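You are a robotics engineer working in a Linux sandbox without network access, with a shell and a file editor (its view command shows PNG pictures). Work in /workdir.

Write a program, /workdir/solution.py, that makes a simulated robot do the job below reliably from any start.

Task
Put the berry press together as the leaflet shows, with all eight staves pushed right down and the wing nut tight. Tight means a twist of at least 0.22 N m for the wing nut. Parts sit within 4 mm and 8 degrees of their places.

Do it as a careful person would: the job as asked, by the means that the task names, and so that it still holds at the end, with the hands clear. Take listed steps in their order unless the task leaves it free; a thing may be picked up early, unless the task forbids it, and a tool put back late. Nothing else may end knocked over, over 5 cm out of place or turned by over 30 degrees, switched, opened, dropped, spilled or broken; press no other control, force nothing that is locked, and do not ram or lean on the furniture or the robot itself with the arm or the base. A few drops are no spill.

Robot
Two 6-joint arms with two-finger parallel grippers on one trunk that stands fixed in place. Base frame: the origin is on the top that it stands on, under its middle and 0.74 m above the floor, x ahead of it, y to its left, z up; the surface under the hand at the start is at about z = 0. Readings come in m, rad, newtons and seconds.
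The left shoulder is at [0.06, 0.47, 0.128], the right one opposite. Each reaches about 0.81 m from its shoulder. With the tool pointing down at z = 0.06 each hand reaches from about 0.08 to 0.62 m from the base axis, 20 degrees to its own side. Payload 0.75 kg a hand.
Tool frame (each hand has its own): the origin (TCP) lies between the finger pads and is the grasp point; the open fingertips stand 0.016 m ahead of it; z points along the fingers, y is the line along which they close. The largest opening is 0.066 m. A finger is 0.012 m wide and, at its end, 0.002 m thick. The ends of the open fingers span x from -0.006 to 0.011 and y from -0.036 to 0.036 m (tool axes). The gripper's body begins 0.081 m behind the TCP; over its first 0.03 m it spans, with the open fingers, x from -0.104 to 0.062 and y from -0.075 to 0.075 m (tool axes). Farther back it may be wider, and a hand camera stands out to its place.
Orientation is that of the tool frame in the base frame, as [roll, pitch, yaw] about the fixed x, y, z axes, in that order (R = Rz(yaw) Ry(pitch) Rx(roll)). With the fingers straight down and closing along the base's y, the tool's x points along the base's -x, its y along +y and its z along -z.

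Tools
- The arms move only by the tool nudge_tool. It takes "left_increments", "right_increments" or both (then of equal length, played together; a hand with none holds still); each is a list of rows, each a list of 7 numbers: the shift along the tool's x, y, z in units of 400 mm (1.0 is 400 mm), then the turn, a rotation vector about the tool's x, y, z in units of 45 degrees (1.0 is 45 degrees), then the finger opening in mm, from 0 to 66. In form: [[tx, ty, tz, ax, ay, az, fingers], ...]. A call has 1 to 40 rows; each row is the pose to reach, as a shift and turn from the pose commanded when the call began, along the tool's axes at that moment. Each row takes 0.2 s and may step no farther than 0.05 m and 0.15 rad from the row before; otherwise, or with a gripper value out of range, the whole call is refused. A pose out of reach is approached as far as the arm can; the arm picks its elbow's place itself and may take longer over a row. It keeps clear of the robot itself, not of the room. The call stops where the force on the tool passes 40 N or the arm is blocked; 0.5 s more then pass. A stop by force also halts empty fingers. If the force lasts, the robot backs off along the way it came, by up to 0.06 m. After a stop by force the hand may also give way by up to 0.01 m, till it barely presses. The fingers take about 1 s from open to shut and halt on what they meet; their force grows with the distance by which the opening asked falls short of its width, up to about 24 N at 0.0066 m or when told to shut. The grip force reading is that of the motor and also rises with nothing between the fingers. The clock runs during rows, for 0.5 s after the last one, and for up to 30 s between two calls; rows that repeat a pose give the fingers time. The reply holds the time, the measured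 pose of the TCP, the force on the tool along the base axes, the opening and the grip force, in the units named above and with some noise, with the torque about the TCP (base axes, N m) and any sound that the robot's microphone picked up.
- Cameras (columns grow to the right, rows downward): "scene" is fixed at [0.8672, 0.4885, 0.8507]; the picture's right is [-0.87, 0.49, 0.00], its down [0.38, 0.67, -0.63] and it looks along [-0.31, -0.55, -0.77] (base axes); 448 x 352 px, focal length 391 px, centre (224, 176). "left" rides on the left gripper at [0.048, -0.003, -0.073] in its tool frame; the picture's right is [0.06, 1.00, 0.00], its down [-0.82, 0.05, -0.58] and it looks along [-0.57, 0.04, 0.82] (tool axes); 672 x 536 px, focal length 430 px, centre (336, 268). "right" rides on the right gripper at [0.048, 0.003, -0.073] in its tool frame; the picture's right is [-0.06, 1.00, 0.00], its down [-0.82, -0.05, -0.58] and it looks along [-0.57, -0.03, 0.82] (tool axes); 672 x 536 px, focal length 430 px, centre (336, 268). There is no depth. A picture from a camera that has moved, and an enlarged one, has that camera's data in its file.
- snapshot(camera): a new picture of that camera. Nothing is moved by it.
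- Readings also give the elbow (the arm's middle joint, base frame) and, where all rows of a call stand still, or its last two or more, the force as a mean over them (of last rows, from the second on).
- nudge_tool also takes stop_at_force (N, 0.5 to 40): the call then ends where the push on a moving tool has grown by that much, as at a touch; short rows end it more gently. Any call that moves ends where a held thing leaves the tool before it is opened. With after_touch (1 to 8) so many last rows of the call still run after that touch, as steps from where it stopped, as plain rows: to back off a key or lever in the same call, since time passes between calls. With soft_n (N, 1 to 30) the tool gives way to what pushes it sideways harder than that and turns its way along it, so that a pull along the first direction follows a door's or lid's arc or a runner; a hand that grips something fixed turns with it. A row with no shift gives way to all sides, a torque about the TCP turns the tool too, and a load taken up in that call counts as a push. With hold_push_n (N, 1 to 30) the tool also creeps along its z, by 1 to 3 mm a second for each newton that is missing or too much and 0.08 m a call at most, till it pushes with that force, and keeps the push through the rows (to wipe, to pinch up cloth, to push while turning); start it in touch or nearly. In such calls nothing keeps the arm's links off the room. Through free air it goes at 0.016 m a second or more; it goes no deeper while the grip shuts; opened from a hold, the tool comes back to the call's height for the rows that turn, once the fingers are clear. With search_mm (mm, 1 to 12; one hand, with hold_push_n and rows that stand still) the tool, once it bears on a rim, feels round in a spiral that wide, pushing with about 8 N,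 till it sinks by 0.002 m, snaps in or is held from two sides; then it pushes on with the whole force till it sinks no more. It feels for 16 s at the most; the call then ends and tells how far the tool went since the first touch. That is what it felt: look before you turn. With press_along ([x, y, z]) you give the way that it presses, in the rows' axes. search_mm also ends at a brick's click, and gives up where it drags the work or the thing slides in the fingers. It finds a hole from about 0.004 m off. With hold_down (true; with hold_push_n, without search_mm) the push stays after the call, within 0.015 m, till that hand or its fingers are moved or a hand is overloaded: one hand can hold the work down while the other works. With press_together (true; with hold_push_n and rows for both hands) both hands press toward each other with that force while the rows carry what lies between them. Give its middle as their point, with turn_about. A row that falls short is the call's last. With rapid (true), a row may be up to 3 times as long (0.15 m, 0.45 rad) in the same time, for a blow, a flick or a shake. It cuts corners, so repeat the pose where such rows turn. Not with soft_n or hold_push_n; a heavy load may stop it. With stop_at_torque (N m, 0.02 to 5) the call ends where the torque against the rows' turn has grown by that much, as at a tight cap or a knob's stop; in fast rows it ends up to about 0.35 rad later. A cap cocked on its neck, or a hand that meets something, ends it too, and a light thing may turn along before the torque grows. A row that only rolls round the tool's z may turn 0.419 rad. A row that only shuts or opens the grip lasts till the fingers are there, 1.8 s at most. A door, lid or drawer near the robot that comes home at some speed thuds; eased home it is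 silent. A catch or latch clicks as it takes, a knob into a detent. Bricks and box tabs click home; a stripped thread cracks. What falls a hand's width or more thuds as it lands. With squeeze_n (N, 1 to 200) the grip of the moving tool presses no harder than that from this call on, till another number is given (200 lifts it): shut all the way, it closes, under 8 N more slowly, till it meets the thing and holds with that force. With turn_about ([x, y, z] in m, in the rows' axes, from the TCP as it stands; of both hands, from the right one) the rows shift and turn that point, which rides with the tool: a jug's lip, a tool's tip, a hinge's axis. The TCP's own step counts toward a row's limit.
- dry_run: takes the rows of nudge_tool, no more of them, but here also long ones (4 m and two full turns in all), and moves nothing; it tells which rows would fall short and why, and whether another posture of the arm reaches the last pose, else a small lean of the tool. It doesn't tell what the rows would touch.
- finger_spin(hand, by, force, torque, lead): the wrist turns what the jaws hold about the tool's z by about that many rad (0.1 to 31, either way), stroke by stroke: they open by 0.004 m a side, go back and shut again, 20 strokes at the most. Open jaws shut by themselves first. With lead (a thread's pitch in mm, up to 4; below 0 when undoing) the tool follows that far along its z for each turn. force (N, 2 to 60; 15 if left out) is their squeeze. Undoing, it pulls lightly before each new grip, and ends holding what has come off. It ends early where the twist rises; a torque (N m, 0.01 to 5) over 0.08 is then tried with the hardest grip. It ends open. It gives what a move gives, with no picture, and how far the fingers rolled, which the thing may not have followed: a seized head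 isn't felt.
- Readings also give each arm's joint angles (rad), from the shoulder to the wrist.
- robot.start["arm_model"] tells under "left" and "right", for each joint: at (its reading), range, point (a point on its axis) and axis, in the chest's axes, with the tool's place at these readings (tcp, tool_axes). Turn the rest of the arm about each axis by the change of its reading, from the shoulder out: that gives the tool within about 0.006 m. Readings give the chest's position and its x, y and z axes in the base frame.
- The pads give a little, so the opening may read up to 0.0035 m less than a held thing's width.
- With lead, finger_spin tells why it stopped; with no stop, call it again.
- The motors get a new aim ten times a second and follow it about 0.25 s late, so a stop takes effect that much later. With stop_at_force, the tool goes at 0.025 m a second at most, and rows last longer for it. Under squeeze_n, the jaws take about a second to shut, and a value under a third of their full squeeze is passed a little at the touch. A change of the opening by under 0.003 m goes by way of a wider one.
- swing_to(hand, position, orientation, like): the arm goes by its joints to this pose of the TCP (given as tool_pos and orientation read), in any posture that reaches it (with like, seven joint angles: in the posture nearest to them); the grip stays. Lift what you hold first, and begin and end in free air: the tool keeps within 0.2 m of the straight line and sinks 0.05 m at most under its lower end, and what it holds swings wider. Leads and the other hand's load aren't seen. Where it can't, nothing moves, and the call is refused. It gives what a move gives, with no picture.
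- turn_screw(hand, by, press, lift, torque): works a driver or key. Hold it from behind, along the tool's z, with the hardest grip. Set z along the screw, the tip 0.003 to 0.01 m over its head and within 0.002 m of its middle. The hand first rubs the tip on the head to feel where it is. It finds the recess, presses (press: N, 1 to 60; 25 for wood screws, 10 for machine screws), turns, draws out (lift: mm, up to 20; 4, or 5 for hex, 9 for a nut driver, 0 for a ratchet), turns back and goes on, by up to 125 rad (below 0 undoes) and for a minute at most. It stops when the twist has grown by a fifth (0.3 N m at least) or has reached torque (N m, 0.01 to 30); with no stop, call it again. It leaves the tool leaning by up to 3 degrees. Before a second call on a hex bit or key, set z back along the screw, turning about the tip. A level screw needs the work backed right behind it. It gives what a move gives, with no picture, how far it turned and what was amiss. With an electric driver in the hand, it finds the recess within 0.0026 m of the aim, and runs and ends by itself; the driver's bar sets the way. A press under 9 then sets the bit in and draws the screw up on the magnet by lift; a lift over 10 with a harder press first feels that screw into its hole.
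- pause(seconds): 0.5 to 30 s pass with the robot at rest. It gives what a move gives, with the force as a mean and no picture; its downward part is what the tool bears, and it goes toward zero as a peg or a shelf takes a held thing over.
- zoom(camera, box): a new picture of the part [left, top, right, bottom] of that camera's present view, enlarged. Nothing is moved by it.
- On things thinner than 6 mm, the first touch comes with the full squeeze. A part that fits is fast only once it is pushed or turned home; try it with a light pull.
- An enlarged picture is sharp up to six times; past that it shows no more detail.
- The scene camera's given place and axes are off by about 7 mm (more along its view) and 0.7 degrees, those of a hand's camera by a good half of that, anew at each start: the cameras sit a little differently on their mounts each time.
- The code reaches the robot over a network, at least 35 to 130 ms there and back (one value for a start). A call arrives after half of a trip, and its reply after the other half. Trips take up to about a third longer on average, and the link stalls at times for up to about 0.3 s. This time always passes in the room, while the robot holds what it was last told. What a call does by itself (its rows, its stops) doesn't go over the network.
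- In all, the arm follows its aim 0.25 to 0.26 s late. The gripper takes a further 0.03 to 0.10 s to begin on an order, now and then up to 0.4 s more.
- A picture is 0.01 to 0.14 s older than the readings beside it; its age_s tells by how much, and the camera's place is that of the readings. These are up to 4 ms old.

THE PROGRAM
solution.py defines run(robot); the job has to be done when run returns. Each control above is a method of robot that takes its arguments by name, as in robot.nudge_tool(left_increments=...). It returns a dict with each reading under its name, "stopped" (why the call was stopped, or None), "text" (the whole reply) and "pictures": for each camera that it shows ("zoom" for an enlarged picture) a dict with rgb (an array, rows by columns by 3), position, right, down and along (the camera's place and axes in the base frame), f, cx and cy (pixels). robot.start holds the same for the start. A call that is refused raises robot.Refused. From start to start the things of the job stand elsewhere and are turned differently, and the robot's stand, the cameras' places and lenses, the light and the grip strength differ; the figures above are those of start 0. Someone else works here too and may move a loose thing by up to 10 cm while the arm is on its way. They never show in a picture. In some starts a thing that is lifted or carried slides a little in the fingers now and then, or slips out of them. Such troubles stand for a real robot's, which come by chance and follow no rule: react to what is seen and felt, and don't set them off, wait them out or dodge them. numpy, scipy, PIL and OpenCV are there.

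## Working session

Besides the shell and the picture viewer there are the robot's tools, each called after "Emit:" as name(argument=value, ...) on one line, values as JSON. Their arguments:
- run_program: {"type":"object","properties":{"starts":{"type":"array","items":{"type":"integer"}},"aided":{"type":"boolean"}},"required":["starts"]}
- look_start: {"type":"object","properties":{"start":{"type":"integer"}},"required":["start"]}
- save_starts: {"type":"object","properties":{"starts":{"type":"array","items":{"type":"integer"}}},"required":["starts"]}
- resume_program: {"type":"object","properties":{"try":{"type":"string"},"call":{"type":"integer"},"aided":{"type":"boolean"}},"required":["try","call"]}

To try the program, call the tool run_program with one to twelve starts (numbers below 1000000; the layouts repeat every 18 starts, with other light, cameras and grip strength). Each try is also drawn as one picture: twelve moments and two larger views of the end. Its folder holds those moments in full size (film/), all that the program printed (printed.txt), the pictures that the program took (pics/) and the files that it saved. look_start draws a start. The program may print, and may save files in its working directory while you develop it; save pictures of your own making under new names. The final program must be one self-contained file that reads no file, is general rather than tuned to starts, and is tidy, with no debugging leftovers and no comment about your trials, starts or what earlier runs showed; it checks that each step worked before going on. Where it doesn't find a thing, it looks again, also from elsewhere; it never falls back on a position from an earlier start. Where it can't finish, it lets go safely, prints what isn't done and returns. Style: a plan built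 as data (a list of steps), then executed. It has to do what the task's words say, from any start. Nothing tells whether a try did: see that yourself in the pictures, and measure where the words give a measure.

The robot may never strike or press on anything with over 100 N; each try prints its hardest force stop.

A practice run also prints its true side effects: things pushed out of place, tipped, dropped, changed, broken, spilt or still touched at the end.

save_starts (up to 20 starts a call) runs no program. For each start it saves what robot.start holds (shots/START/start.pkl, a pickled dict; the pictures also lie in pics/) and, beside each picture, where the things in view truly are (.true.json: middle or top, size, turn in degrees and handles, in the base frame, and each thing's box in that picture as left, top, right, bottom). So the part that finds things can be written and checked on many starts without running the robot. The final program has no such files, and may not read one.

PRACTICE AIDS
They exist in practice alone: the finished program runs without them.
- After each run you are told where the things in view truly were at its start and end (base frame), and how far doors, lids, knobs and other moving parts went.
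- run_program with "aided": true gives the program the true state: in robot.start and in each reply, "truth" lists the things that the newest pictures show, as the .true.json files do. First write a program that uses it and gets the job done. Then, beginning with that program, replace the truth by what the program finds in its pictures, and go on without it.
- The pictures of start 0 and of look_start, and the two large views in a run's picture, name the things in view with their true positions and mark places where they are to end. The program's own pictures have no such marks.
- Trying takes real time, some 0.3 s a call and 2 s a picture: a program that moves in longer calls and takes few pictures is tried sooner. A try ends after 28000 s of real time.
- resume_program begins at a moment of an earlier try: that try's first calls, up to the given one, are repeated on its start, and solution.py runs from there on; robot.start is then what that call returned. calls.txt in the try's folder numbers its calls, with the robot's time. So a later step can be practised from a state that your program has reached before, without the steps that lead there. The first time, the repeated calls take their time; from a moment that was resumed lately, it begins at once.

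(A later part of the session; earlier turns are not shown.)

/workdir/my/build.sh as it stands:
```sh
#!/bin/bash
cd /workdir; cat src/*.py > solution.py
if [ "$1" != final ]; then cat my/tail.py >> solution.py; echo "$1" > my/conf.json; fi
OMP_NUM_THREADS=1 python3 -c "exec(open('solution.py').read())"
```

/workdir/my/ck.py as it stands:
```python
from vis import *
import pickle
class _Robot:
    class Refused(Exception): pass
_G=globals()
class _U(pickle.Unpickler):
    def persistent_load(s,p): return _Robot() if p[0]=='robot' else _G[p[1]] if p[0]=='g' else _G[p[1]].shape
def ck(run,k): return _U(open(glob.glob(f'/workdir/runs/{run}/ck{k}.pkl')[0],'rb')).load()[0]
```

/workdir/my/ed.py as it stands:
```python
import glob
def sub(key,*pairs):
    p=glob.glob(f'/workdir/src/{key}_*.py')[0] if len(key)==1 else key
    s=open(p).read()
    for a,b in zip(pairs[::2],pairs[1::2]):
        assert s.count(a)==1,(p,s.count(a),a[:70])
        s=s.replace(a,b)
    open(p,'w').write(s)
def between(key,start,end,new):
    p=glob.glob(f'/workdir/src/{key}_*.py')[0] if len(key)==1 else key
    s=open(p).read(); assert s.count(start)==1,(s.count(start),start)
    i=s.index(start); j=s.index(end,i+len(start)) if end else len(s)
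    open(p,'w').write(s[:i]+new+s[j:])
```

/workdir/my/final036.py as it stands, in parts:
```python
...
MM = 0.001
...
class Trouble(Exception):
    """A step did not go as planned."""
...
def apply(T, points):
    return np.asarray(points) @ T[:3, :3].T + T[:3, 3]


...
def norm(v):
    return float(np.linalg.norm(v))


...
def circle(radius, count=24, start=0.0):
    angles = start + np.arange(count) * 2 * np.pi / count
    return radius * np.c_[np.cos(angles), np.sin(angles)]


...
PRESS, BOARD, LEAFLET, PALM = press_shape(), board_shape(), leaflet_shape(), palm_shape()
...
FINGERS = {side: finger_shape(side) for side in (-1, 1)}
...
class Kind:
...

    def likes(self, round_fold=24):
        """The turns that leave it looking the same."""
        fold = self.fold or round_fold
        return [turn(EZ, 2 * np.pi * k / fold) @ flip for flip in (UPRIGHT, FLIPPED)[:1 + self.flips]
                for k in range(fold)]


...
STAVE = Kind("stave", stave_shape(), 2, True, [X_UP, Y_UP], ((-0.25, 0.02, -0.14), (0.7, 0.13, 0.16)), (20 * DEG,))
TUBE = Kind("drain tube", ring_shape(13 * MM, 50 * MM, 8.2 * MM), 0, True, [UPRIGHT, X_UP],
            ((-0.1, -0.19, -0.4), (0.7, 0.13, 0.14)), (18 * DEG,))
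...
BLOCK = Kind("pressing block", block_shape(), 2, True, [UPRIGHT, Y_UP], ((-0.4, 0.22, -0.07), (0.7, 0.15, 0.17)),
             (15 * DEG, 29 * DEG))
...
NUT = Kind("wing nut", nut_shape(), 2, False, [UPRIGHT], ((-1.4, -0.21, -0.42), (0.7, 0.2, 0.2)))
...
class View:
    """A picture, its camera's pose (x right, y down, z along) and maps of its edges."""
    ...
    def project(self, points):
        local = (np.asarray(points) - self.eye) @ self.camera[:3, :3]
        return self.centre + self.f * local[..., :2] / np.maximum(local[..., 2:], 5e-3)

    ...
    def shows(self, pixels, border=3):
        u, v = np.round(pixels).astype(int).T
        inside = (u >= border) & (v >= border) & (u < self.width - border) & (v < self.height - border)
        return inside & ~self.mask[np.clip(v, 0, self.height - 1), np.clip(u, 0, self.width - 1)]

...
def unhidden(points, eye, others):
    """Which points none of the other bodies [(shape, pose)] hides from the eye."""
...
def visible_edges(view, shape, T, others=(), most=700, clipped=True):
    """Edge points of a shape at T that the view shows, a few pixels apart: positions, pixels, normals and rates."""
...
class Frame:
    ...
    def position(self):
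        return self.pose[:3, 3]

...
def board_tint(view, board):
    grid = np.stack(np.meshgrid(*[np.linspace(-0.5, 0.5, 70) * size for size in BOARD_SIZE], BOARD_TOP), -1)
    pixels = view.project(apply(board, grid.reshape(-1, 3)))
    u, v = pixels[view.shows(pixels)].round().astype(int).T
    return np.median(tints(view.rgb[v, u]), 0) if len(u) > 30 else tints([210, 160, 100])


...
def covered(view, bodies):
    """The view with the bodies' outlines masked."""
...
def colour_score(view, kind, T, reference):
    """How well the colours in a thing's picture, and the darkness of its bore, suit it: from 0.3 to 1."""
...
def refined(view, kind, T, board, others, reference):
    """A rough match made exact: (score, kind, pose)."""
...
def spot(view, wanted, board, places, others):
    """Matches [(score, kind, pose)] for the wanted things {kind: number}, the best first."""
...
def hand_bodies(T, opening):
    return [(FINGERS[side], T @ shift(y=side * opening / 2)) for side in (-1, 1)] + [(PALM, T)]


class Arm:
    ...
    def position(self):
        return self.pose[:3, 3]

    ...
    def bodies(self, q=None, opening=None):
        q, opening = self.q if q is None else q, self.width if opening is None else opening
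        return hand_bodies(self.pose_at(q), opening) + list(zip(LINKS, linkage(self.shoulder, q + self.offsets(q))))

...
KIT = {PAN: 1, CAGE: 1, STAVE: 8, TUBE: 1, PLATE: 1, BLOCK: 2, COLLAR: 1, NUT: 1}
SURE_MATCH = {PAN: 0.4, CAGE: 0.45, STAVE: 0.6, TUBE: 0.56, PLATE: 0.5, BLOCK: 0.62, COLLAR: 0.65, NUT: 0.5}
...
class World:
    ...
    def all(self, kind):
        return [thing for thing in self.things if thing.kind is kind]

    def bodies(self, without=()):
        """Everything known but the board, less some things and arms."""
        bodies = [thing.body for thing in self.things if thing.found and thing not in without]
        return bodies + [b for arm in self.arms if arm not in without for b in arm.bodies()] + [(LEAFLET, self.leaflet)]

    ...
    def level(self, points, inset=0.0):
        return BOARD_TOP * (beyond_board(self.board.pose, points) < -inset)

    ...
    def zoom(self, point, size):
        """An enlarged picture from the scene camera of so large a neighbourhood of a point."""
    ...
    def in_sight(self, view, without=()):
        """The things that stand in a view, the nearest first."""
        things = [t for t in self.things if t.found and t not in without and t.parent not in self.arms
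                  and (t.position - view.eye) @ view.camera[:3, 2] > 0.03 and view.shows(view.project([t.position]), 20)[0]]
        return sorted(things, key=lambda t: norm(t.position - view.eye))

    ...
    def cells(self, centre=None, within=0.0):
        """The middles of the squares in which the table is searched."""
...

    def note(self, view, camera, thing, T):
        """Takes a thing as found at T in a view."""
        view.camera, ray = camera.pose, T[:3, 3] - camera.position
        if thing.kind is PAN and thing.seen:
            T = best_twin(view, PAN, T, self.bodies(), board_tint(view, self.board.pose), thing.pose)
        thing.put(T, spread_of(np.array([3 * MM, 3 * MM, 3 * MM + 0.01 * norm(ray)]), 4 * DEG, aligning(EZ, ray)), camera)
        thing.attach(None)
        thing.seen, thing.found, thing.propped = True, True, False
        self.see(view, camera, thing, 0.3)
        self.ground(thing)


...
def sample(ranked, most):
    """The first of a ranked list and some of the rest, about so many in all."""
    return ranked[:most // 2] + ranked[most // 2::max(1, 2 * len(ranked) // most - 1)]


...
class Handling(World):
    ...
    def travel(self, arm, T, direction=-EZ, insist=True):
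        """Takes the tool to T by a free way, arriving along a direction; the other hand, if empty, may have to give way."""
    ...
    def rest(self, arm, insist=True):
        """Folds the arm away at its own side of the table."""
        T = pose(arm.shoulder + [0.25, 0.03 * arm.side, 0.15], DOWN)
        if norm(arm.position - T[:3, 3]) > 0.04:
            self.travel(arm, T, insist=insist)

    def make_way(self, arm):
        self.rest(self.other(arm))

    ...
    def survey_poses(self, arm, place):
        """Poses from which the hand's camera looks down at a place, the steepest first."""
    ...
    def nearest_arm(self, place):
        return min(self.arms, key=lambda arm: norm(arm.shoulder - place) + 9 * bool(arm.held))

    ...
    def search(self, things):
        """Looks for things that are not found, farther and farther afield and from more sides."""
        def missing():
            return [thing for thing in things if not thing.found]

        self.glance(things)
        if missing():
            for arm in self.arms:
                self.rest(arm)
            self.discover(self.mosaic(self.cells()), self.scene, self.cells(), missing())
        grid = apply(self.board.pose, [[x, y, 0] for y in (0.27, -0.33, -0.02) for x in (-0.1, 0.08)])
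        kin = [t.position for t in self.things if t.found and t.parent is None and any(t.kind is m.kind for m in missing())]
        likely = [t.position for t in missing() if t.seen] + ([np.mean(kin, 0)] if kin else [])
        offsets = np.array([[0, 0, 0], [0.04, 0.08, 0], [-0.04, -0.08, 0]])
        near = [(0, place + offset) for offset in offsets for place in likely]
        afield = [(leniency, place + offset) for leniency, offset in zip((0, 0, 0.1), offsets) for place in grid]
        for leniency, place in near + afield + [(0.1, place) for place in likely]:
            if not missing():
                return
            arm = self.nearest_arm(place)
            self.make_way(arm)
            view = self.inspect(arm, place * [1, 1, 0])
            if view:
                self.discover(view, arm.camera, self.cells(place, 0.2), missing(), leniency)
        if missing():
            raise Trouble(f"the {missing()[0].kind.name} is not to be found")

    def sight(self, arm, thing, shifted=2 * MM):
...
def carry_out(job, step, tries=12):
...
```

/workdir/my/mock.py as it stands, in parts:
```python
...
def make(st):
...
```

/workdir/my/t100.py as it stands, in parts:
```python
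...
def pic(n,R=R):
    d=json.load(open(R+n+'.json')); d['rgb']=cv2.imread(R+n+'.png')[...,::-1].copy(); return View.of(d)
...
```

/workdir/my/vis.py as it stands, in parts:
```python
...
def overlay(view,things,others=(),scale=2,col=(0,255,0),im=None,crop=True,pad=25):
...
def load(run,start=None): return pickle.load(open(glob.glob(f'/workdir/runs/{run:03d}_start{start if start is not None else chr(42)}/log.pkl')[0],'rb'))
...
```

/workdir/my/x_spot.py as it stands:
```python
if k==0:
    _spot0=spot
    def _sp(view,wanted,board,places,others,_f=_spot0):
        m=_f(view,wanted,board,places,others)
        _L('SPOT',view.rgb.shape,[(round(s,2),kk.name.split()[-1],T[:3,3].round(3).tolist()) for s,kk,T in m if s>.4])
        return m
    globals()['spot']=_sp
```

```bash
cd /workdir/my; cat > cover.py <<'E'
from ck import *
from t100 import pic
def cover(run,grid,offs):
    j=ck(run,1); pts=apply(j.board.pose,[[x,y,.015] for x in np.arange(-.2,.21,.025) for y in np.arange(-.5,.51,.025)]); n=np.zeros(len(pts),int)
    G=apply(j.board.pose,grid)
    for p in [g+o for o in offs for g in G]:
        a=j.nearest_arm(p); T=next(j.survey_poses(a,p*[1,1,0]),None)
        if T is None: continue
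        v=pic('000_'+a.name,f'/workdir/runs/{run}/pics/'); v.camera=T@a.camera.local
        ok=np.abs(pts-p)[:,:2].max(1)<.25
        for d in np.c_[circle(.03,4),np.zeros(4)]:
            ok&=v.shows(v.project(pts+d))&unhidden(pts+d,v.eye,hand_bodies(T,a.width)+[(LEAFLET,j.leaflet)])
        n+=ok
    return n.reshape(17,41)
A=([[x,y,0] for y in (0.27,-0.33,-0.02) for x in (-0.1,0.08)],np.array([[0,0,0],[.04,.08,0],[-.04,-.08,0]]))
B=([[x,y,0] for y in (0.3,-0.33,-0.02) for x in (-0.1,0.08)],np.array([[0,0,0],[-.07,.11,0],[-.07,-.11,0]]))
for run in ('035_start94','034_start82'):
    a,b=cover(run,*A),cover(run,*B); print(run,(a>0).mean().round(2),(b>0).mean().round(2),(a>1).mean().round(2),(b>1).mean().round(2))
    for r,s in list(zip(a,b))[::2]: print(''.join('.123456789'[min(k,9)] for k in r),'  ',''.join('.123456789'[min(k,9)] for k in s))
E
OMP_NUM_THREADS=1 python3 cover.py
```

```text
035_start94 0.86 0.96 0.69 0.76
................1111.1111222.............    111111....11112211...222221221..111111...
11111111112111111123321.1112232..........    11111112212333332223322222212222..1111111
12222221112222222222444441113333322......    2222222213332233345555455222122232221111.
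1211333222222212234555555533332233222211.    221122111121114566667655534532244222222..
22233323222312333356656678663222311221111    22222332322333555465675566655532232223311
233344443443454435667775565566543111.....    23334553344555444667856655456644433222211
233355545545456455666887765565554433221..    2222342224332354443445665444453233222221.
11123334445334455566565566665423343222111    1111222222322255545545555334421233221221.
1112222232221132224444455544422221111....    11112222122211433355554433333322222111111
034_start82 0.85 0.93 0.68 0.75
........................11221............    1111111................132122...111111...
1111111122211112112322111111231..........    11111112332333332244333222212221.11111111
2222222211212332233444441112223322.......    2222222223322343344665444222222332221111.
122233322212222333555576663332233322211..    222221221112123666766675445443243322221..
2222344433222243345666666775332221122.111    22222322332333555566766676475432322223211
233354443444444553667776655656432111....1    2333454345445455566776776445654444222211.
23334554445445555566787786455554443321...    222233322443234443444565543454223322222..
11123333344444565566545577654323342222111    111222122322225544544455434332222321122..
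1112322322321233334445555444332221111....    1111222111221144445554444333332222111111.
```

```bash
cd /workdir/my; python3 - <<'E'
from ed import *
sub('c','''    def likes(self, round_fold=24):''','''    def resembles(self, other):
        """Whether another kind is so near in size that the two may be mixed up."""
        sizes = [np.sort(kind.shape.high - kind.shape.low) for kind in (self, other)]
        return other is not self and norm(sizes[0] - sizes[1]) < 15 * MM

    def likes(self, round_fold=24):''')
sub('h','''    def note(self, view, camera, thing, T):''','''    def question(self, view, camera, suspect, thing):
        """Looks whether a missing thing has been taken for the suspect; if so, that one is missing in its stead."""
        view.camera, known = camera.pose, self.bodies([suspect])
        place = np.r_[suspect.position[:2], self.level(suspect.position)]
        matches = spot(covered(view, known), {thing.kind: 1, suspect.kind: 1}, self.board.pose, [place], known)
        matches = [(score, kind, T) for score, kind, T in matches if norm(T[:3, 3] - suspect.position) < 20 * MM]
        least = max([SURE_MATCH[thing.kind]] + [score + 0.1 for score, kind, _ in matches if kind is suspect.kind])
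        if matches and matches[0][0] > least:
            suspect.found = suspect.seen = False
            self.note(view, camera, thing, matches[0][2])
            raise Trouble(f"a {thing.kind.name} had been taken for a {suspect.kind.name}")

    def note(self, view, camera, thing, T):''')
sub('j','''            return [thing for thing in things if not thing.found]

''','''            return [thing for thing in things if not thing.found]

        def suspects(among):
            return {t: m for t in among for m in missing() if t.found and t.parent is None and t.kind.resembles(m.kind)}.items()

''','''        grid = apply(self.board.pose, [[x, y, 0] for y in (0.27, -0.33, -0.02)''','''        for suspect, thing in suspects(self.things):
            self.question(self.zoom(suspect.position, 0.3), self.scene, suspect, thing)
        grid = apply(self.board.pose, [[x, y, 0] for y in (0.3, -0.33, -0.02)''',
'''        offsets = np.array([[0, 0, 0], [0.04, 0.08, 0], [-0.04, -0.08, 0]])
        near = [(0, place + offset) for offset in offsets for place in likely]
        afield = [(leniency, place + offset) for leniency, offset in zip((0, 0, 0.1), offsets) for place in grid]
''','''        near = [(0, place + [x, y, 0]) for x, y in ((0, 0), (0.04, 0.08), (-0.04, -0.08)) for place in likely]
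        afield = [(leniency, place + [x, y, 0]) for leniency, x, y in ((0, 0, 0), (0, -0.07, 0.11), (0.1, -0.07, -0.11)) for place in grid]
''','''self.cells(place, 0.2), missing(), leniency)
''','''self.cells(place, 0.2), missing(), leniency)
                for suspect, thing in suspects(self.in_sight(view)):
                    self.question(view, arm.camera, suspect, thing)
''')
E
cd ..; cat >> my/x_spot.py <<'E'
    carry_out.__defaults__=(2,)
E
my/build.sh '{"until":1,"exec":"/workdir/my/x_spot.py"}'; cat src/*.py | awk 'length>140{print FNR" "length}'
```

```text
(no output)
```

Emit:
run_program(starts=[100])

```text
start 100: the program ran to its end; ended at 91 s after 70 calls; force stops 0; side effects: none; picture: runs/038_start100/film.png
truly, at the start (base frame, m): press pan middle [0.388, -0.071, 0.1], turned 6.0 degrees; stave cage middle [0.375, -0.245, 0.044], turned 4.0 degrees; oak stave middle [0.473, 0.107, 0.02], turned 5.0 degrees; oak stave middle [0.471, 0.169, 0.02], turned 5.0 degrees; oak stave middle [0.47, 0.231, 0.02], turned 5.0 degrees; oak stave middle [0.469, 0.293, 0.02], turned 5.0 degrees; oak stave middle [0.353, 0.105, 0.02], turned 5.0 degrees; oak stave middle [0.351, 0.167, 0.02], turned 5.0 degrees; oak stave middle [0.35, 0.229, 0.02], turned 5.0 degrees; oak stave middle [0.349, 0.291, 0.02], turned 5.0 degrees; drain tube middle [0.323, -0.368, 0.039], turned -164.0 degrees; pressing plate middle [0.571, -0.422, 0.031], turned -175.0 degrees; pressing block middle [0.352, -0.476, 0.018], turned 135.0 degrees; pressing block middle [0.587, -0.215, 0.022], turned -43.0 degrees; thrust collar middle [0.604, -0.125, 0.019], turned 24.0 degrees; wing nut middle [0.566, 0.199, 0.028], turned 91.0 degrees
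truly, at the end (base frame, m): press pan middle [0.388, -0.071, 0.1], turned 6.0 degrees; stave cage middle [0.375, -0.245, 0.044], turned 4.0 degrees; oak stave middle [0.473, 0.107, 0.02], turned 5.0 degrees; oak stave middle [0.471, 0.169, 0.02], turned 5.0 degrees; oak stave middle [0.47, 0.231, 0.02], turned 5.0 degrees; oak stave middle [0.469, 0.293, 0.02], turned 5.0 degrees; oak stave middle [0.353, 0.105, 0.02], turned 5.0 degrees; oak stave middle [0.351, 0.167, 0.02], turned 5.0 degrees; oak stave middle [0.35, 0.229, 0.02], turned 5.0 degrees; oak stave middle [0.349, 0.291, 0.02], turned 5.0 degrees; drain tube middle [0.323, -0.368, 0.039], turned -164.0 degrees; pressing plate middle [0.571, -0.422, 0.031], turned -175.0 degrees; pressing block middle [0.352, -0.476, 0.018], turned 135.0 degrees; pressing block middle [0.587, -0.215, 0.022], turned -43.0 degrees; thrust collar middle [0.604, -0.125, 0.019], turned 24.0 degrees; wing nut middle [0.566, 0.199, 0.028], turned 91.0 degrees
find the parts: a stave had been taken for a pressing block
calls 70 sim 91 s real 127 s cpu 41 s
```

```bash
cd /workdir/my; grep SPOT ../runs/038_start100/log.txt | tail -6 | cut -c1-260; python3 - <<'E'
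from ck import *
j=ck('038_start100',1)
for t in j.things:
    if t.kind in(BLOCK,) or t is j.all(STAVE)[7]: print(t.kind.name,t.found,t.position.round(3))
print([(a.name,b.name) for a in KIT for b in KIT if a.resembles(b)])
E
cat > rival2.py <<'E'
from ck import *
import multiprocessing as mp, random
SH={'F1':FINGERS[1],'F-1':FINGERS[-1]}
def shp(n):
    if n in SH: return SH[n]
    v=eval(n); return v.shape if isinstance(v,Kind) else v
RIV={'STAVE':BLOCK,'BLOCK':STAVE,'TUBE':NUT,'NUT':TUBE}
def one(run):
    j=ck(run,2); f=open(f'/workdir/runs/{run}/sees.pkl','rb'); recs={}
    while 1:
        try: r=pickle.load(f)
        except EOFError: break
        if r[2]<600 and r[10]>.55: recs[r[1]]=r
    cases={k:[] for k in RIV}
    for n,vid,ff,c,cam,bodies,near,*_ in recs.values():
        v=View(np.zeros((536,672,3),np.uint8),ff,c,cam); al=bodies+near
        for k,(nm,T) in enumerate(al):
            if nm in RIV and T[2,3]<.042 and (T[:3,3]-v.eye)@cam[:3,2]>.03 and v.shows(v.project([T[:3,3]]),20)[0]: cases[nm].append((vid,ff,c,cam,al,k))
    out=[]; random.seed(0)
    for nm,cnt in (('STAVE',8),('BLOCK',12),('TUBE',3),('NUT',3)):
        for vid,ff,c,cam,al,k in random.sample(cases[nm],min(cnt,len(cases[nm]))):
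            v=View(cv2.imread(f'/workdir/runs/{run}/view{vid}.jpg')[...,::-1].copy(),ff,c,cam); known=[(shp(n),T) for i,(n,T) in enumerate(al) if i!=k]; p=al[k][1][:3,3]; own=eval(nm)
            ms=[m for m in spot(covered(v,known),{own:1,RIV[nm]:1},j.board.pose,[np.r_[p[:2],j.level(p)]],known) if norm(m[2][:3,3]-p)<.02]
            out.append((run,vid,nm,*[max([s for s,kk,_ in ms if kk is K],default=0) for K in(own,RIV[nm])]))
    return out
if __name__=='__main__':
    runs=[r.split('/')[-1] for r in sorted(glob.glob('/workdir/runs/03[45]_*'))]
    res=sum(mp.Pool(2).map(one,runs),[]); print(len(res))
    for r in res:
        if r[4]>SURE_MATCH[RIV[r[2]]]-.03 and r[4]>r[3]-.03: print(*r[:3],'own %.2f rival %.2f'%r[3:],'SWAP' if r[4]>max(r[3]+.1,SURE_MATCH[RIV[r[2]]]) else '')
E
time OMP_NUM_THREADS=1 timeout 500 python3 rival2.py
```

```text
[18 38] SPOT (536, 672, 3) []
[21 48] SPOT (536, 672, 3) []
[36 56] SPOT (1408, 1792, 3) [(0.42, 'stave', [0.462, 0.361, 0.021]), (0.41, 'stave', [0.418, 0.35, 0.013])]
[37 56] SPOT (352, 448, 3) [(0.85, 'block', [0.589, -0.217, 0.022]), (0.44, 'stave', [0.59, -0.211, 0.03]), (0.41, 'block', [0.595, -0.203, 0.037])]
[38 56] SPOT (352, 448, 3) [(0.68, 'stave', [0.352, 0.292, 0.02]), (0.56, 'stave', [0.351, 0.265, 0.027]), (0.52, 'stave', [0.37, 0.298, 0.034]), (0.49, 'stave', [0.379, 0.351, 0.019]), (0.48, 'stave', [0.433, 0.33, 0.02])]
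[63 66] SPOT (1408, 1792, 3) [(0.66, 'block', [0.356, -0.468, 0.023]), (0.5, 'block', [0.354, 0.356, 0.021]), (0.47, 'block', [0.347, -0.446, 0.031])]
stave True [0.35  0.293 0.02 ]
pressing block True [ 0.59  -0.215  0.022]
pressing block True [ 0.354 -0.474  0.018]
[('stave', 'pressing block'), ('drain tube', 'wing nut'), ('pressing block', 'stave'), ('wing nut', 'drain tube')]
618
034_start93 364 BLOCK own 0.50 rival 0.69 SWAP
035_start101 115 STAVE own 0.56 rival 0.67 SWAP
035_start114 18 STAVE own 0.68 rival 0.67 
real	3m10.146s
user	5m53.028s
sys	0m7.210s
```

```bash
cd /workdir/my; cat > rival3.py <<'E'
from rival2 import *
ims=[]
for run,want,name in (('034_start93',364,'BLOCK'),('035_start101',115,'STAVE'),('035_start114',18,'STAVE')):
    j=ck(run,2); f=open(f'/workdir/runs/{run}/sees.pkl','rb')
    while 1:
        try: r=pickle.load(f)
        except EOFError: break
        if r[1]==want and r[10]>.55: rec=r
    n,vid,ff,c,cam,bodies,near,*_=rec; al=bodies+near
    v=View(cv2.imread(f'/workdir/runs/{run}/view{vid}.jpg')[...,::-1].copy(),ff,c,cam)
    for k,(nm,T) in enumerate(al):
        if nm==name and T[2,3]<.042 and v.shows(v.project([T[:3,3]]),20)[0]:
            known=[(shp(n),P) for i,(n,P) in enumerate(al) if i!=k]; p=T[:3,3]; own=eval(nm); cv=covered(v,known)
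            ms=[m for m in spot(cv,{own:1,RIV[nm]:1},j.board.pose,[np.r_[p[:2],j.level(p)]],known) if norm(m[2][:3,3]-p)<.02]
            share=len(visible_edges(cv,own.shape,T,known)[0])/len(visible_edges(v,own.shape,T,clipped=False)[0])
            print(run,p.round(3),'visible %.2f'%share,'as it is %.2f'%refined(cv,own,T,j.board.pose,known,board_tint(cv,j.board.pose))[0],[(round(s,2),kk.name) for s,kk,_ in ms])
            if any(kk is not own and s>.62 for s,kk,_ in ms): ims.append(cv2.resize(overlay(v,[(m[1].shape,m[2]) for m in ms if m[1] is not own][:1],scale=1,crop=False),(448,357)))
cv2.imwrite('a.png',np.hstack(ims[:3]))
E
OMP_NUM_THREADS=1 python3 rival3.py
```

```text
034_start93 [ 0.536 -0.478  0.015] visible 0.74 as it is 0.89 [(0.69, 'stave'), (0.5, 'pressing block'), (0.33, 'pressing block')]
035_start101 [0.577 0.158 0.019] visible 0.63 as it is 0.94 [(0.67, 'pressing block'), (0.56, 'stave'), (0.52, 'stave')]
035_start101 [0.577 0.22  0.019] visible 0.60 as it is 0.74 [(0.75, 'stave'), (0.37, 'pressing block'), (0.25, 'stave'), (0.11, 'pressing block')]
035_start101 [0.456 0.22  0.019] visible 0.43 as it is 0.60 [(0.15, 'stave')]
035_start114 [0.522 0.171 0.019] visible 1.00 as it is 0.70 [(0.7, 'stave'), (0.55, 'pressing block')]
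035_start114 [0.521 0.296 0.019] visible 0.80 as it is 0.55 [(0.44, 'pressing block')]
035_start114 [0.521 0.234 0.019] visible 1.00 as it is 0.68 [(0.68, 'stave'), (0.67, 'pressing block')]
035_start114 [0.401 0.232 0.02 ] visible 0.62 as it is 0.88 [(0.88, 'stave'), (0.38, 'pressing block')]
035_start114 [0.402 0.108 0.02 ] visible 0.72 as it is 0.88 [(0.71, 'stave'), (0.59, 'stave'), (0.48, 'pressing block')]
035_start114 [0.401 0.17  0.019] visible 1.00 as it is 0.75 [(0.76, 'stave'), (0.32, 'stave'), (0.31, 'pressing block')]
035_start114 [0.522 0.11  0.02 ] visible 1.00 as it is 0.71 [(0.7, 'stave'), (0.49, 'pressing block')]
```

View /workdir/my/a.png

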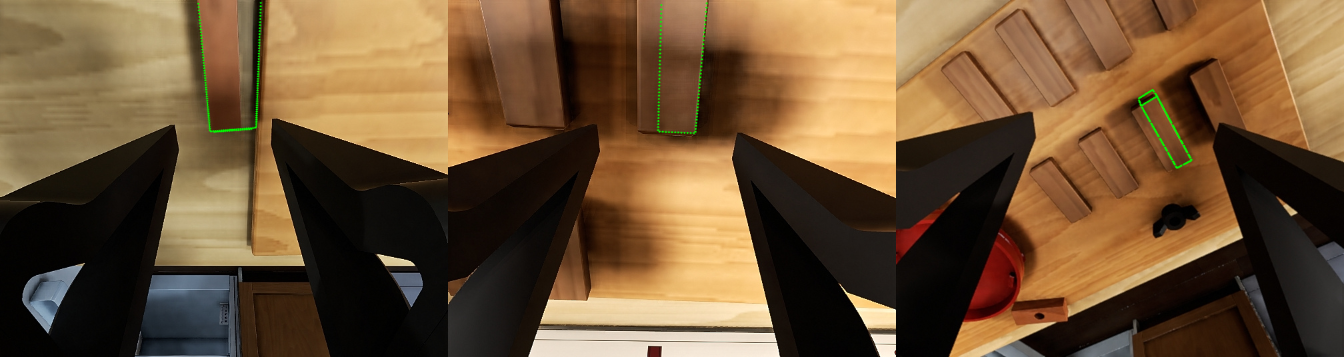

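```bash
cd /workdir/my; python3 - <<'E'
from ed import *
between('h','    def question(self','    def note(self','''    def question(self, view, camera, suspect, thing):
        """Looks whether a missing thing has been taken for the suspect; if so, that one is missing in its stead."""
        view.camera, known, board = camera.pose, self.bodies([suspect]), self.board.pose
        bare, place = covered(view, known), np.r_[suspect.position[:2], self.level(suspect.position)]
        as_it_is = refined(bare, suspect.kind, suspect.pose, board, known, board_tint(bare, board))[0]
        for score, _, T in spot(bare, {thing.kind: 1}, board, [place], known):
            if norm(T[:3, 3] - suspect.position) < 20 * MM and score > max(SURE_MATCH[thing.kind], as_it_is + 0.1):
                suspect.found = suspect.seen = False
                self.note(view, camera, thing, T)
                raise Trouble(f"a {thing.kind.name} had been taken for a {suspect.kind.name}")

''')
sub('rival2.py','''            ms=[m for m in spot(covered(v,known),{own:1,RIV[nm]:1}''','''            cv=covered(v,known); ms=[refined(cv,own,al[k][1],j.board.pose,known,board_tint(cv,j.board.pose))]
            if ms[0][0]<.8: ms+=[m for m in spot(cv,{RIV[nm]:1}''',"(('STAVE',8),('BLOCK',12),('TUBE',3),('NUT',3))","(('STAVE',30),('BLOCK',20),('TUBE',3),('NUT',3))")
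E
OMP_NUM_THREADS=1 python3 - <<'E'
from ck import *
from t100 import pic
j=ck('037_start100','0x'); s=j.all(BLOCK)[1]; t=j.all(STAVE)[7]; v=pic('038_zoom','/workdir/runs/038_start100/pics/'); v.camera=j.scene.pose
known=j.bodies([s]); b=covered(v,known); print('as it is',refined(b,BLOCK,s.pose,j.board.pose,known,board_tint(b,j.board.pose))[0])
try: j.question(v,j.scene,s,t); print('not caught')
except Trouble as e: print(e,t.position)
E
time OMP_NUM_THREADS=1 timeout 560 python3 rival2.py
```

```text
as it is 0.33642562847378965
not caught
1338
035_start114 18 STAVE own 0.68 rival 0.67 
real	2m37.969s
user	4m44.993s
sys	0m6.704s
```

```bash
cd /workdir/my; OMP_NUM_THREADS=1 python3 - <<'E'
from ck import *
from t100 import pic
j=ck('037_start100','0x'); s=j.all(BLOCK)[1]; t=j.all(STAVE)[7]; ims=[]
for n in ('037','038'):
    v=pic(n+'_zoom','/workdir/runs/038_start100/pics/'); v.camera=j.scene.pose; print(n,v.f,v.project([s.position]))
known=j.bodies([s]); b=covered(v,known)
ms=spot(b,{STAVE:1},j.board.pose,[np.r_[s.position[:2],j.level(s.position)]],known)
for sc,_,T in ms: print(round(sc,2),T[:3,3],T[2,:3].round(2),colour_score(b,STAVE,T,board_tint(b,j.board.pose)))
im=overlay(v,[(STAVE.shape,ms[0][2])],scale=1,crop=False); m=v.rgb[...,::-1].copy(); m[b.mask]//=3
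cv2.imwrite('a.png',np.hstack([im,m]))
E
```

```text
037 1564.9 [[465.598  366.7393]]
038 1564.9 [[465.598   14.7393]]Traceback (most recent call last):
  File "<stdin>", line 9, in <module>
IndexError: list index out of range
```

View /workdir/my/a.png

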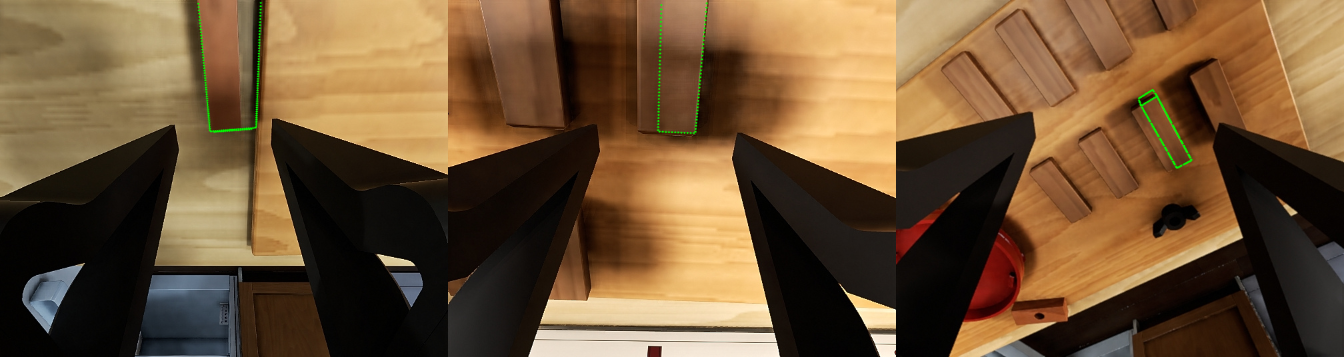

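```bash
cd /workdir/my; OMP_NUM_THREADS=1 python3 - <<'E'
from ck import *
from t100 import pic
for n in ('039','040','041','042'):
    j=ck('037_start100','0x'); s=j.all(BLOCK)[1]; t=j.all(STAVE)[7]
    try: v=pic(n+'_zoom','/workdir/runs/038_start100/pics/')
    except Exception: continue
    v.camera=j.scene.pose; print(n,v.f,v.project([s.position]))
    if norm(v.project([s.position])[0]-[224,176])<60:
        known=j.bodies([s]); b=covered(v,known); print('as it is',refined(b,BLOCK,s.pose,j.board.pose,known,board_tint(b,j.board.pose))[0])
        try: j.question(v,j.scene,s,t); print('not caught')
        except Trouble as e: print(e,t.position)
E
cd ..; my/build.sh final; awk 'length>140{print FNR" "length}' solution.py; diff my/final036.py solution.py
```

```text
039 1564.9 [[ 17.598  718.7393]]
040 1564.9 [[ 17.598  366.7393]]
041 1564.9 [[17.598  14.7393]]
042 1298.3 [[880.6925 466.8755]]
454a455,459
>     def resembles(self, other):
>         """Whether another kind is so near in size that the two may be mixed up."""
>         sizes = [np.sort(kind.shape.high - kind.shape.low) for kind in (self, other)]
>         return other is not self and norm(sizes[0] - sizes[1]) < 15 * MM
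> 
1565a1571,1581
>     def question(self, view, camera, suspect, thing):
>         """Looks whether a missing thing has been taken for the suspect; if so, that one is missing in its stead."""
>         view.camera, known, board = camera.pose, self.bodies([suspect]), self.board.pose
>         bare, place = covered(view, known), np.r_[suspect.position[:2], self.level(suspect.position)]
>         as_it_is = refined(bare, suspect.kind, suspect.pose, board, known, board_tint(bare, board))[0]
>         for score, _, T in spot(bare, {thing.kind: 1}, board, [place], known):
>             if norm(T[:3, 3] - suspect.position) < 20 * MM and score > max(SURE_MATCH[thing.kind], as_it_is + 0.1):
>                 suspect.found = suspect.seen = False
>                 self.note(view, camera, thing, T)
>                 raise Trouble(f"a {thing.kind.name} had been taken for a {suspect.kind.name}")
> 
1889a1906,1908
>         def suspects(among):
>             return {t: m for t in among for m in missing() if t.found and t.parent is None and t.kind.resembles(m.kind)}.items()
> 
1895c1914,1916
<         grid = apply(self.board.pose, [[x, y, 0] for y in (0.27, -0.33, -0.02) for x in (-0.1, 0.08)])
---
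>         for suspect, thing in suspects(self.things):
>             self.question(self.zoom(suspect.position, 0.3), self.scene, suspect, thing)
>         grid = apply(self.board.pose, [[x, y, 0] for y in (0.3, -0.33, -0.02) for x in (-0.1, 0.08)])
1898,1900c1919,1920
<         offsets = np.array([[0, 0, 0], [0.04, 0.08, 0], [-0.04, -0.08, 0]])
<         near = [(0, place + offset) for offset in offsets for place in likely]
<         afield = [(leniency, place + offset) for leniency, offset in zip((0, 0, 0.1), offsets) for place in grid]
---
>         near = [(0, place + [x, y, 0]) for x, y in ((0, 0), (0.04, 0.08), (-0.04, -0.08)) for place in likely]
>         afield = [(leniency, place + [x, y, 0]) for leniency, x, y in ((0, 0, 0), (0, -0.07, 0.11), (0.1, -0.07, -0.11)) for place in grid]
1908a1929,1930
>                 for suspect, thing in suspects(self.in_sight(view)):
>                     self.question(view, arm.camera, suspect, thing)
```

```bash
cd /workdir/my; OMP_NUM_THREADS=1 python3 - <<'E'
from ck import *
from t100 import pic
j=ck('037_start100','0x'); s=j.all(BLOCK)[1]; t=j.all(STAVE)[7]
v=pic('043_zoom','/workdir/runs/038_start100/pics/'); v.camera=j.scene.pose; print(v.f,v.project([s.position]))
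known=j.bodies([s]); b=covered(v,known); print('as it is',refined(b,BLOCK,s.pose,j.board.pose,known,board_tint(b,j.board.pose))[0])
try: j.question(v,j.scene,s,t); print('not caught')
except Trouble as e: print(e,t.position)
E
cat > msearch.py <<'E'
import mock
from mock import *
for st in range(18):
    job=make(st); out=[]
    for a in job.arms: job.rest(a)
    grid=apply(job.board.pose, [[x, y, 0] for y in (0.3, -0.33, -0.02) for x in (-0.1, 0.08)])
    for x,y in ((0,0),(-.07,.11),(-.07,-.11)):
        for p in grid:
            p=p+[x,y,0]; arm=job.nearest_arm(p)
            try:
                job.make_way(arm); T=next(job.survey_poses(arm,p*[1,1,0]),None)
                if T is not None: job.travel(arm,T)
                out.append('-' if T is None else '+')
            except Trouble as e: out.append('[%s]'%e)
    print(st,''.join(out),flush=True)
E
OMP_NUM_THREADS=1 timeout 500 python3 msearch.py | cut -c1-220
```

```text
0 ++++++++++++++++++
1 ++++++++++++++++++
2 ++++++++++++++++++
3 ++++++++++++++++++
4 ++++++++++++++++++
5 ++++++++++++++++++
6 ++++++++++++++++++
7 ++++++++++++++++++
8 ++++++++++++++++++
9 ++++++++++++++++++
10 ++++++++++++++++++
11 ++++++++++++++++++
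12 ++++++++++++++++++
13 ++++++++++++++++++
14 ++++++++++++++++++
15 ++++++++++++++++++
16 ++++++++++++++++++
17 ++++++++++++++++++Traceback (most recent call last):
  File "<stdin>", line 4, in <module>
  File "/workdir/my/t100.py", line 5, in pic
    d=json.load(open(R+n+'.json')); d['rgb']=cv2.imread(R+n+'.png')[...,::-1].copy(); return View.of(d)
                ~~~~^^^^^^^^^^^^^
FileNotFoundError: [Errno 2] No such file or directory: '/workdir/runs/038_start100/pics/043_zoom.json'
```

```bash
cd /workdir/my; ls ../runs/038_start100/pics | grep png | tr '\n' ' ' | sed 's/.png//g'; echo; sed -n 20,48p ../runs/038_start100/calls.txt | tr '\n' ';'; OMP_NUM_THREADS=1 python3 - <<'E'
from ck import *
from t100 import pic
R='/workdir/runs/038_start100/pics/'
for f in sorted(glob.glob(R+'*zoom.png')):
    v=pic(f.split('/')[-1][:-4],R)
    if abs(v.f-1564.9)<1: continue
    j=ck('037_start100','0x'); s=j.all(BLOCK)[1]; t=j.all(STAVE)[7]; v.camera=j.scene.pose; print(f[-12:],v.f,v.project([s.position]))
    known=j.bodies([s]); b=covered(v,known); print('as it is',refined(b,BLOCK,s.pose,j.board.pose,known,board_tint(b,j.board.pose))[0])
    try: j.question(v,j.scene,s,t); print('not caught')
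    except Trouble as e: print(e,t.position)
E
```

```text
000_left 000_right 000_scene 007_zoom 008_zoom 009_zoom 010_zoom 011_zoom 012_zoom 013_zoom 014_zoom 015_zoom 016_zoom 017_zoom 018_zoom 021_left 025_right 028_scene 029_zoom 030_zoom 031_zoom 032_zoom 033_zoom 034_zoom 035_zoom 036_zoom 037_zoom 038_zoom 039_zoom 040_zoom 041_zoom 042_zoom 044_zoom 050_zoom 051_zoom 052_zoom 053_zoom 054_zoom 055_zoom 056_zoom 057_zoom 058_zoom 059_zoom 060_zoom 061_zoom 062_zoom 063_zoom 064_zoom 065_zoom 066_zoom 067_zoom 068_zoom 069_zoom 070_zoom 073_left 077_right 079_scene 
20 48.4 s nudge_tool;21 48.5 s snapshot;22 55.5 s nudge_tool;23 55.6 s snapshot;24 56.4 s zoom;25 56.5 s zoom;26 56.5 s zoom;27 56.6 s zoom;28 56.7 s zoom;29 56.8 s zoom;30 56.9 s zoom;31 57.0 s zoom;32 57.0 s zoom;33 57.1 s zoom;34 57.2 s zoom;35 57.3 s zoom;36 57.4 s zoom;37 61.0 s zoom;38 61.7 s zoom;39 63.7 s nudge_tool;40 64.5 s nudge_tool;41 65.3 s nudge_tool;42 66.1 s nudge_tool;43 66.2 s zoom;44 66.3 s zoom;45 66.3 s zoom;46 66.4 s zoom;47 66.5 s zoom;48 66.6 s zoom;042_zoom.png 1298.3 [[880.6925 466.8755]]
as it is 0.0
not caught
044_zoom.png 1088.7 [[226.3641 174.9882]]
as it is 0.3747745032565984
a stave had been taken for a pressing block [0.3512 0.2933 0.0195]
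```

```bash
cd /workdir; cat src/*.py | cmp - solution.py && echo same; cp solution.py my/final039.py
```

```text
same
```

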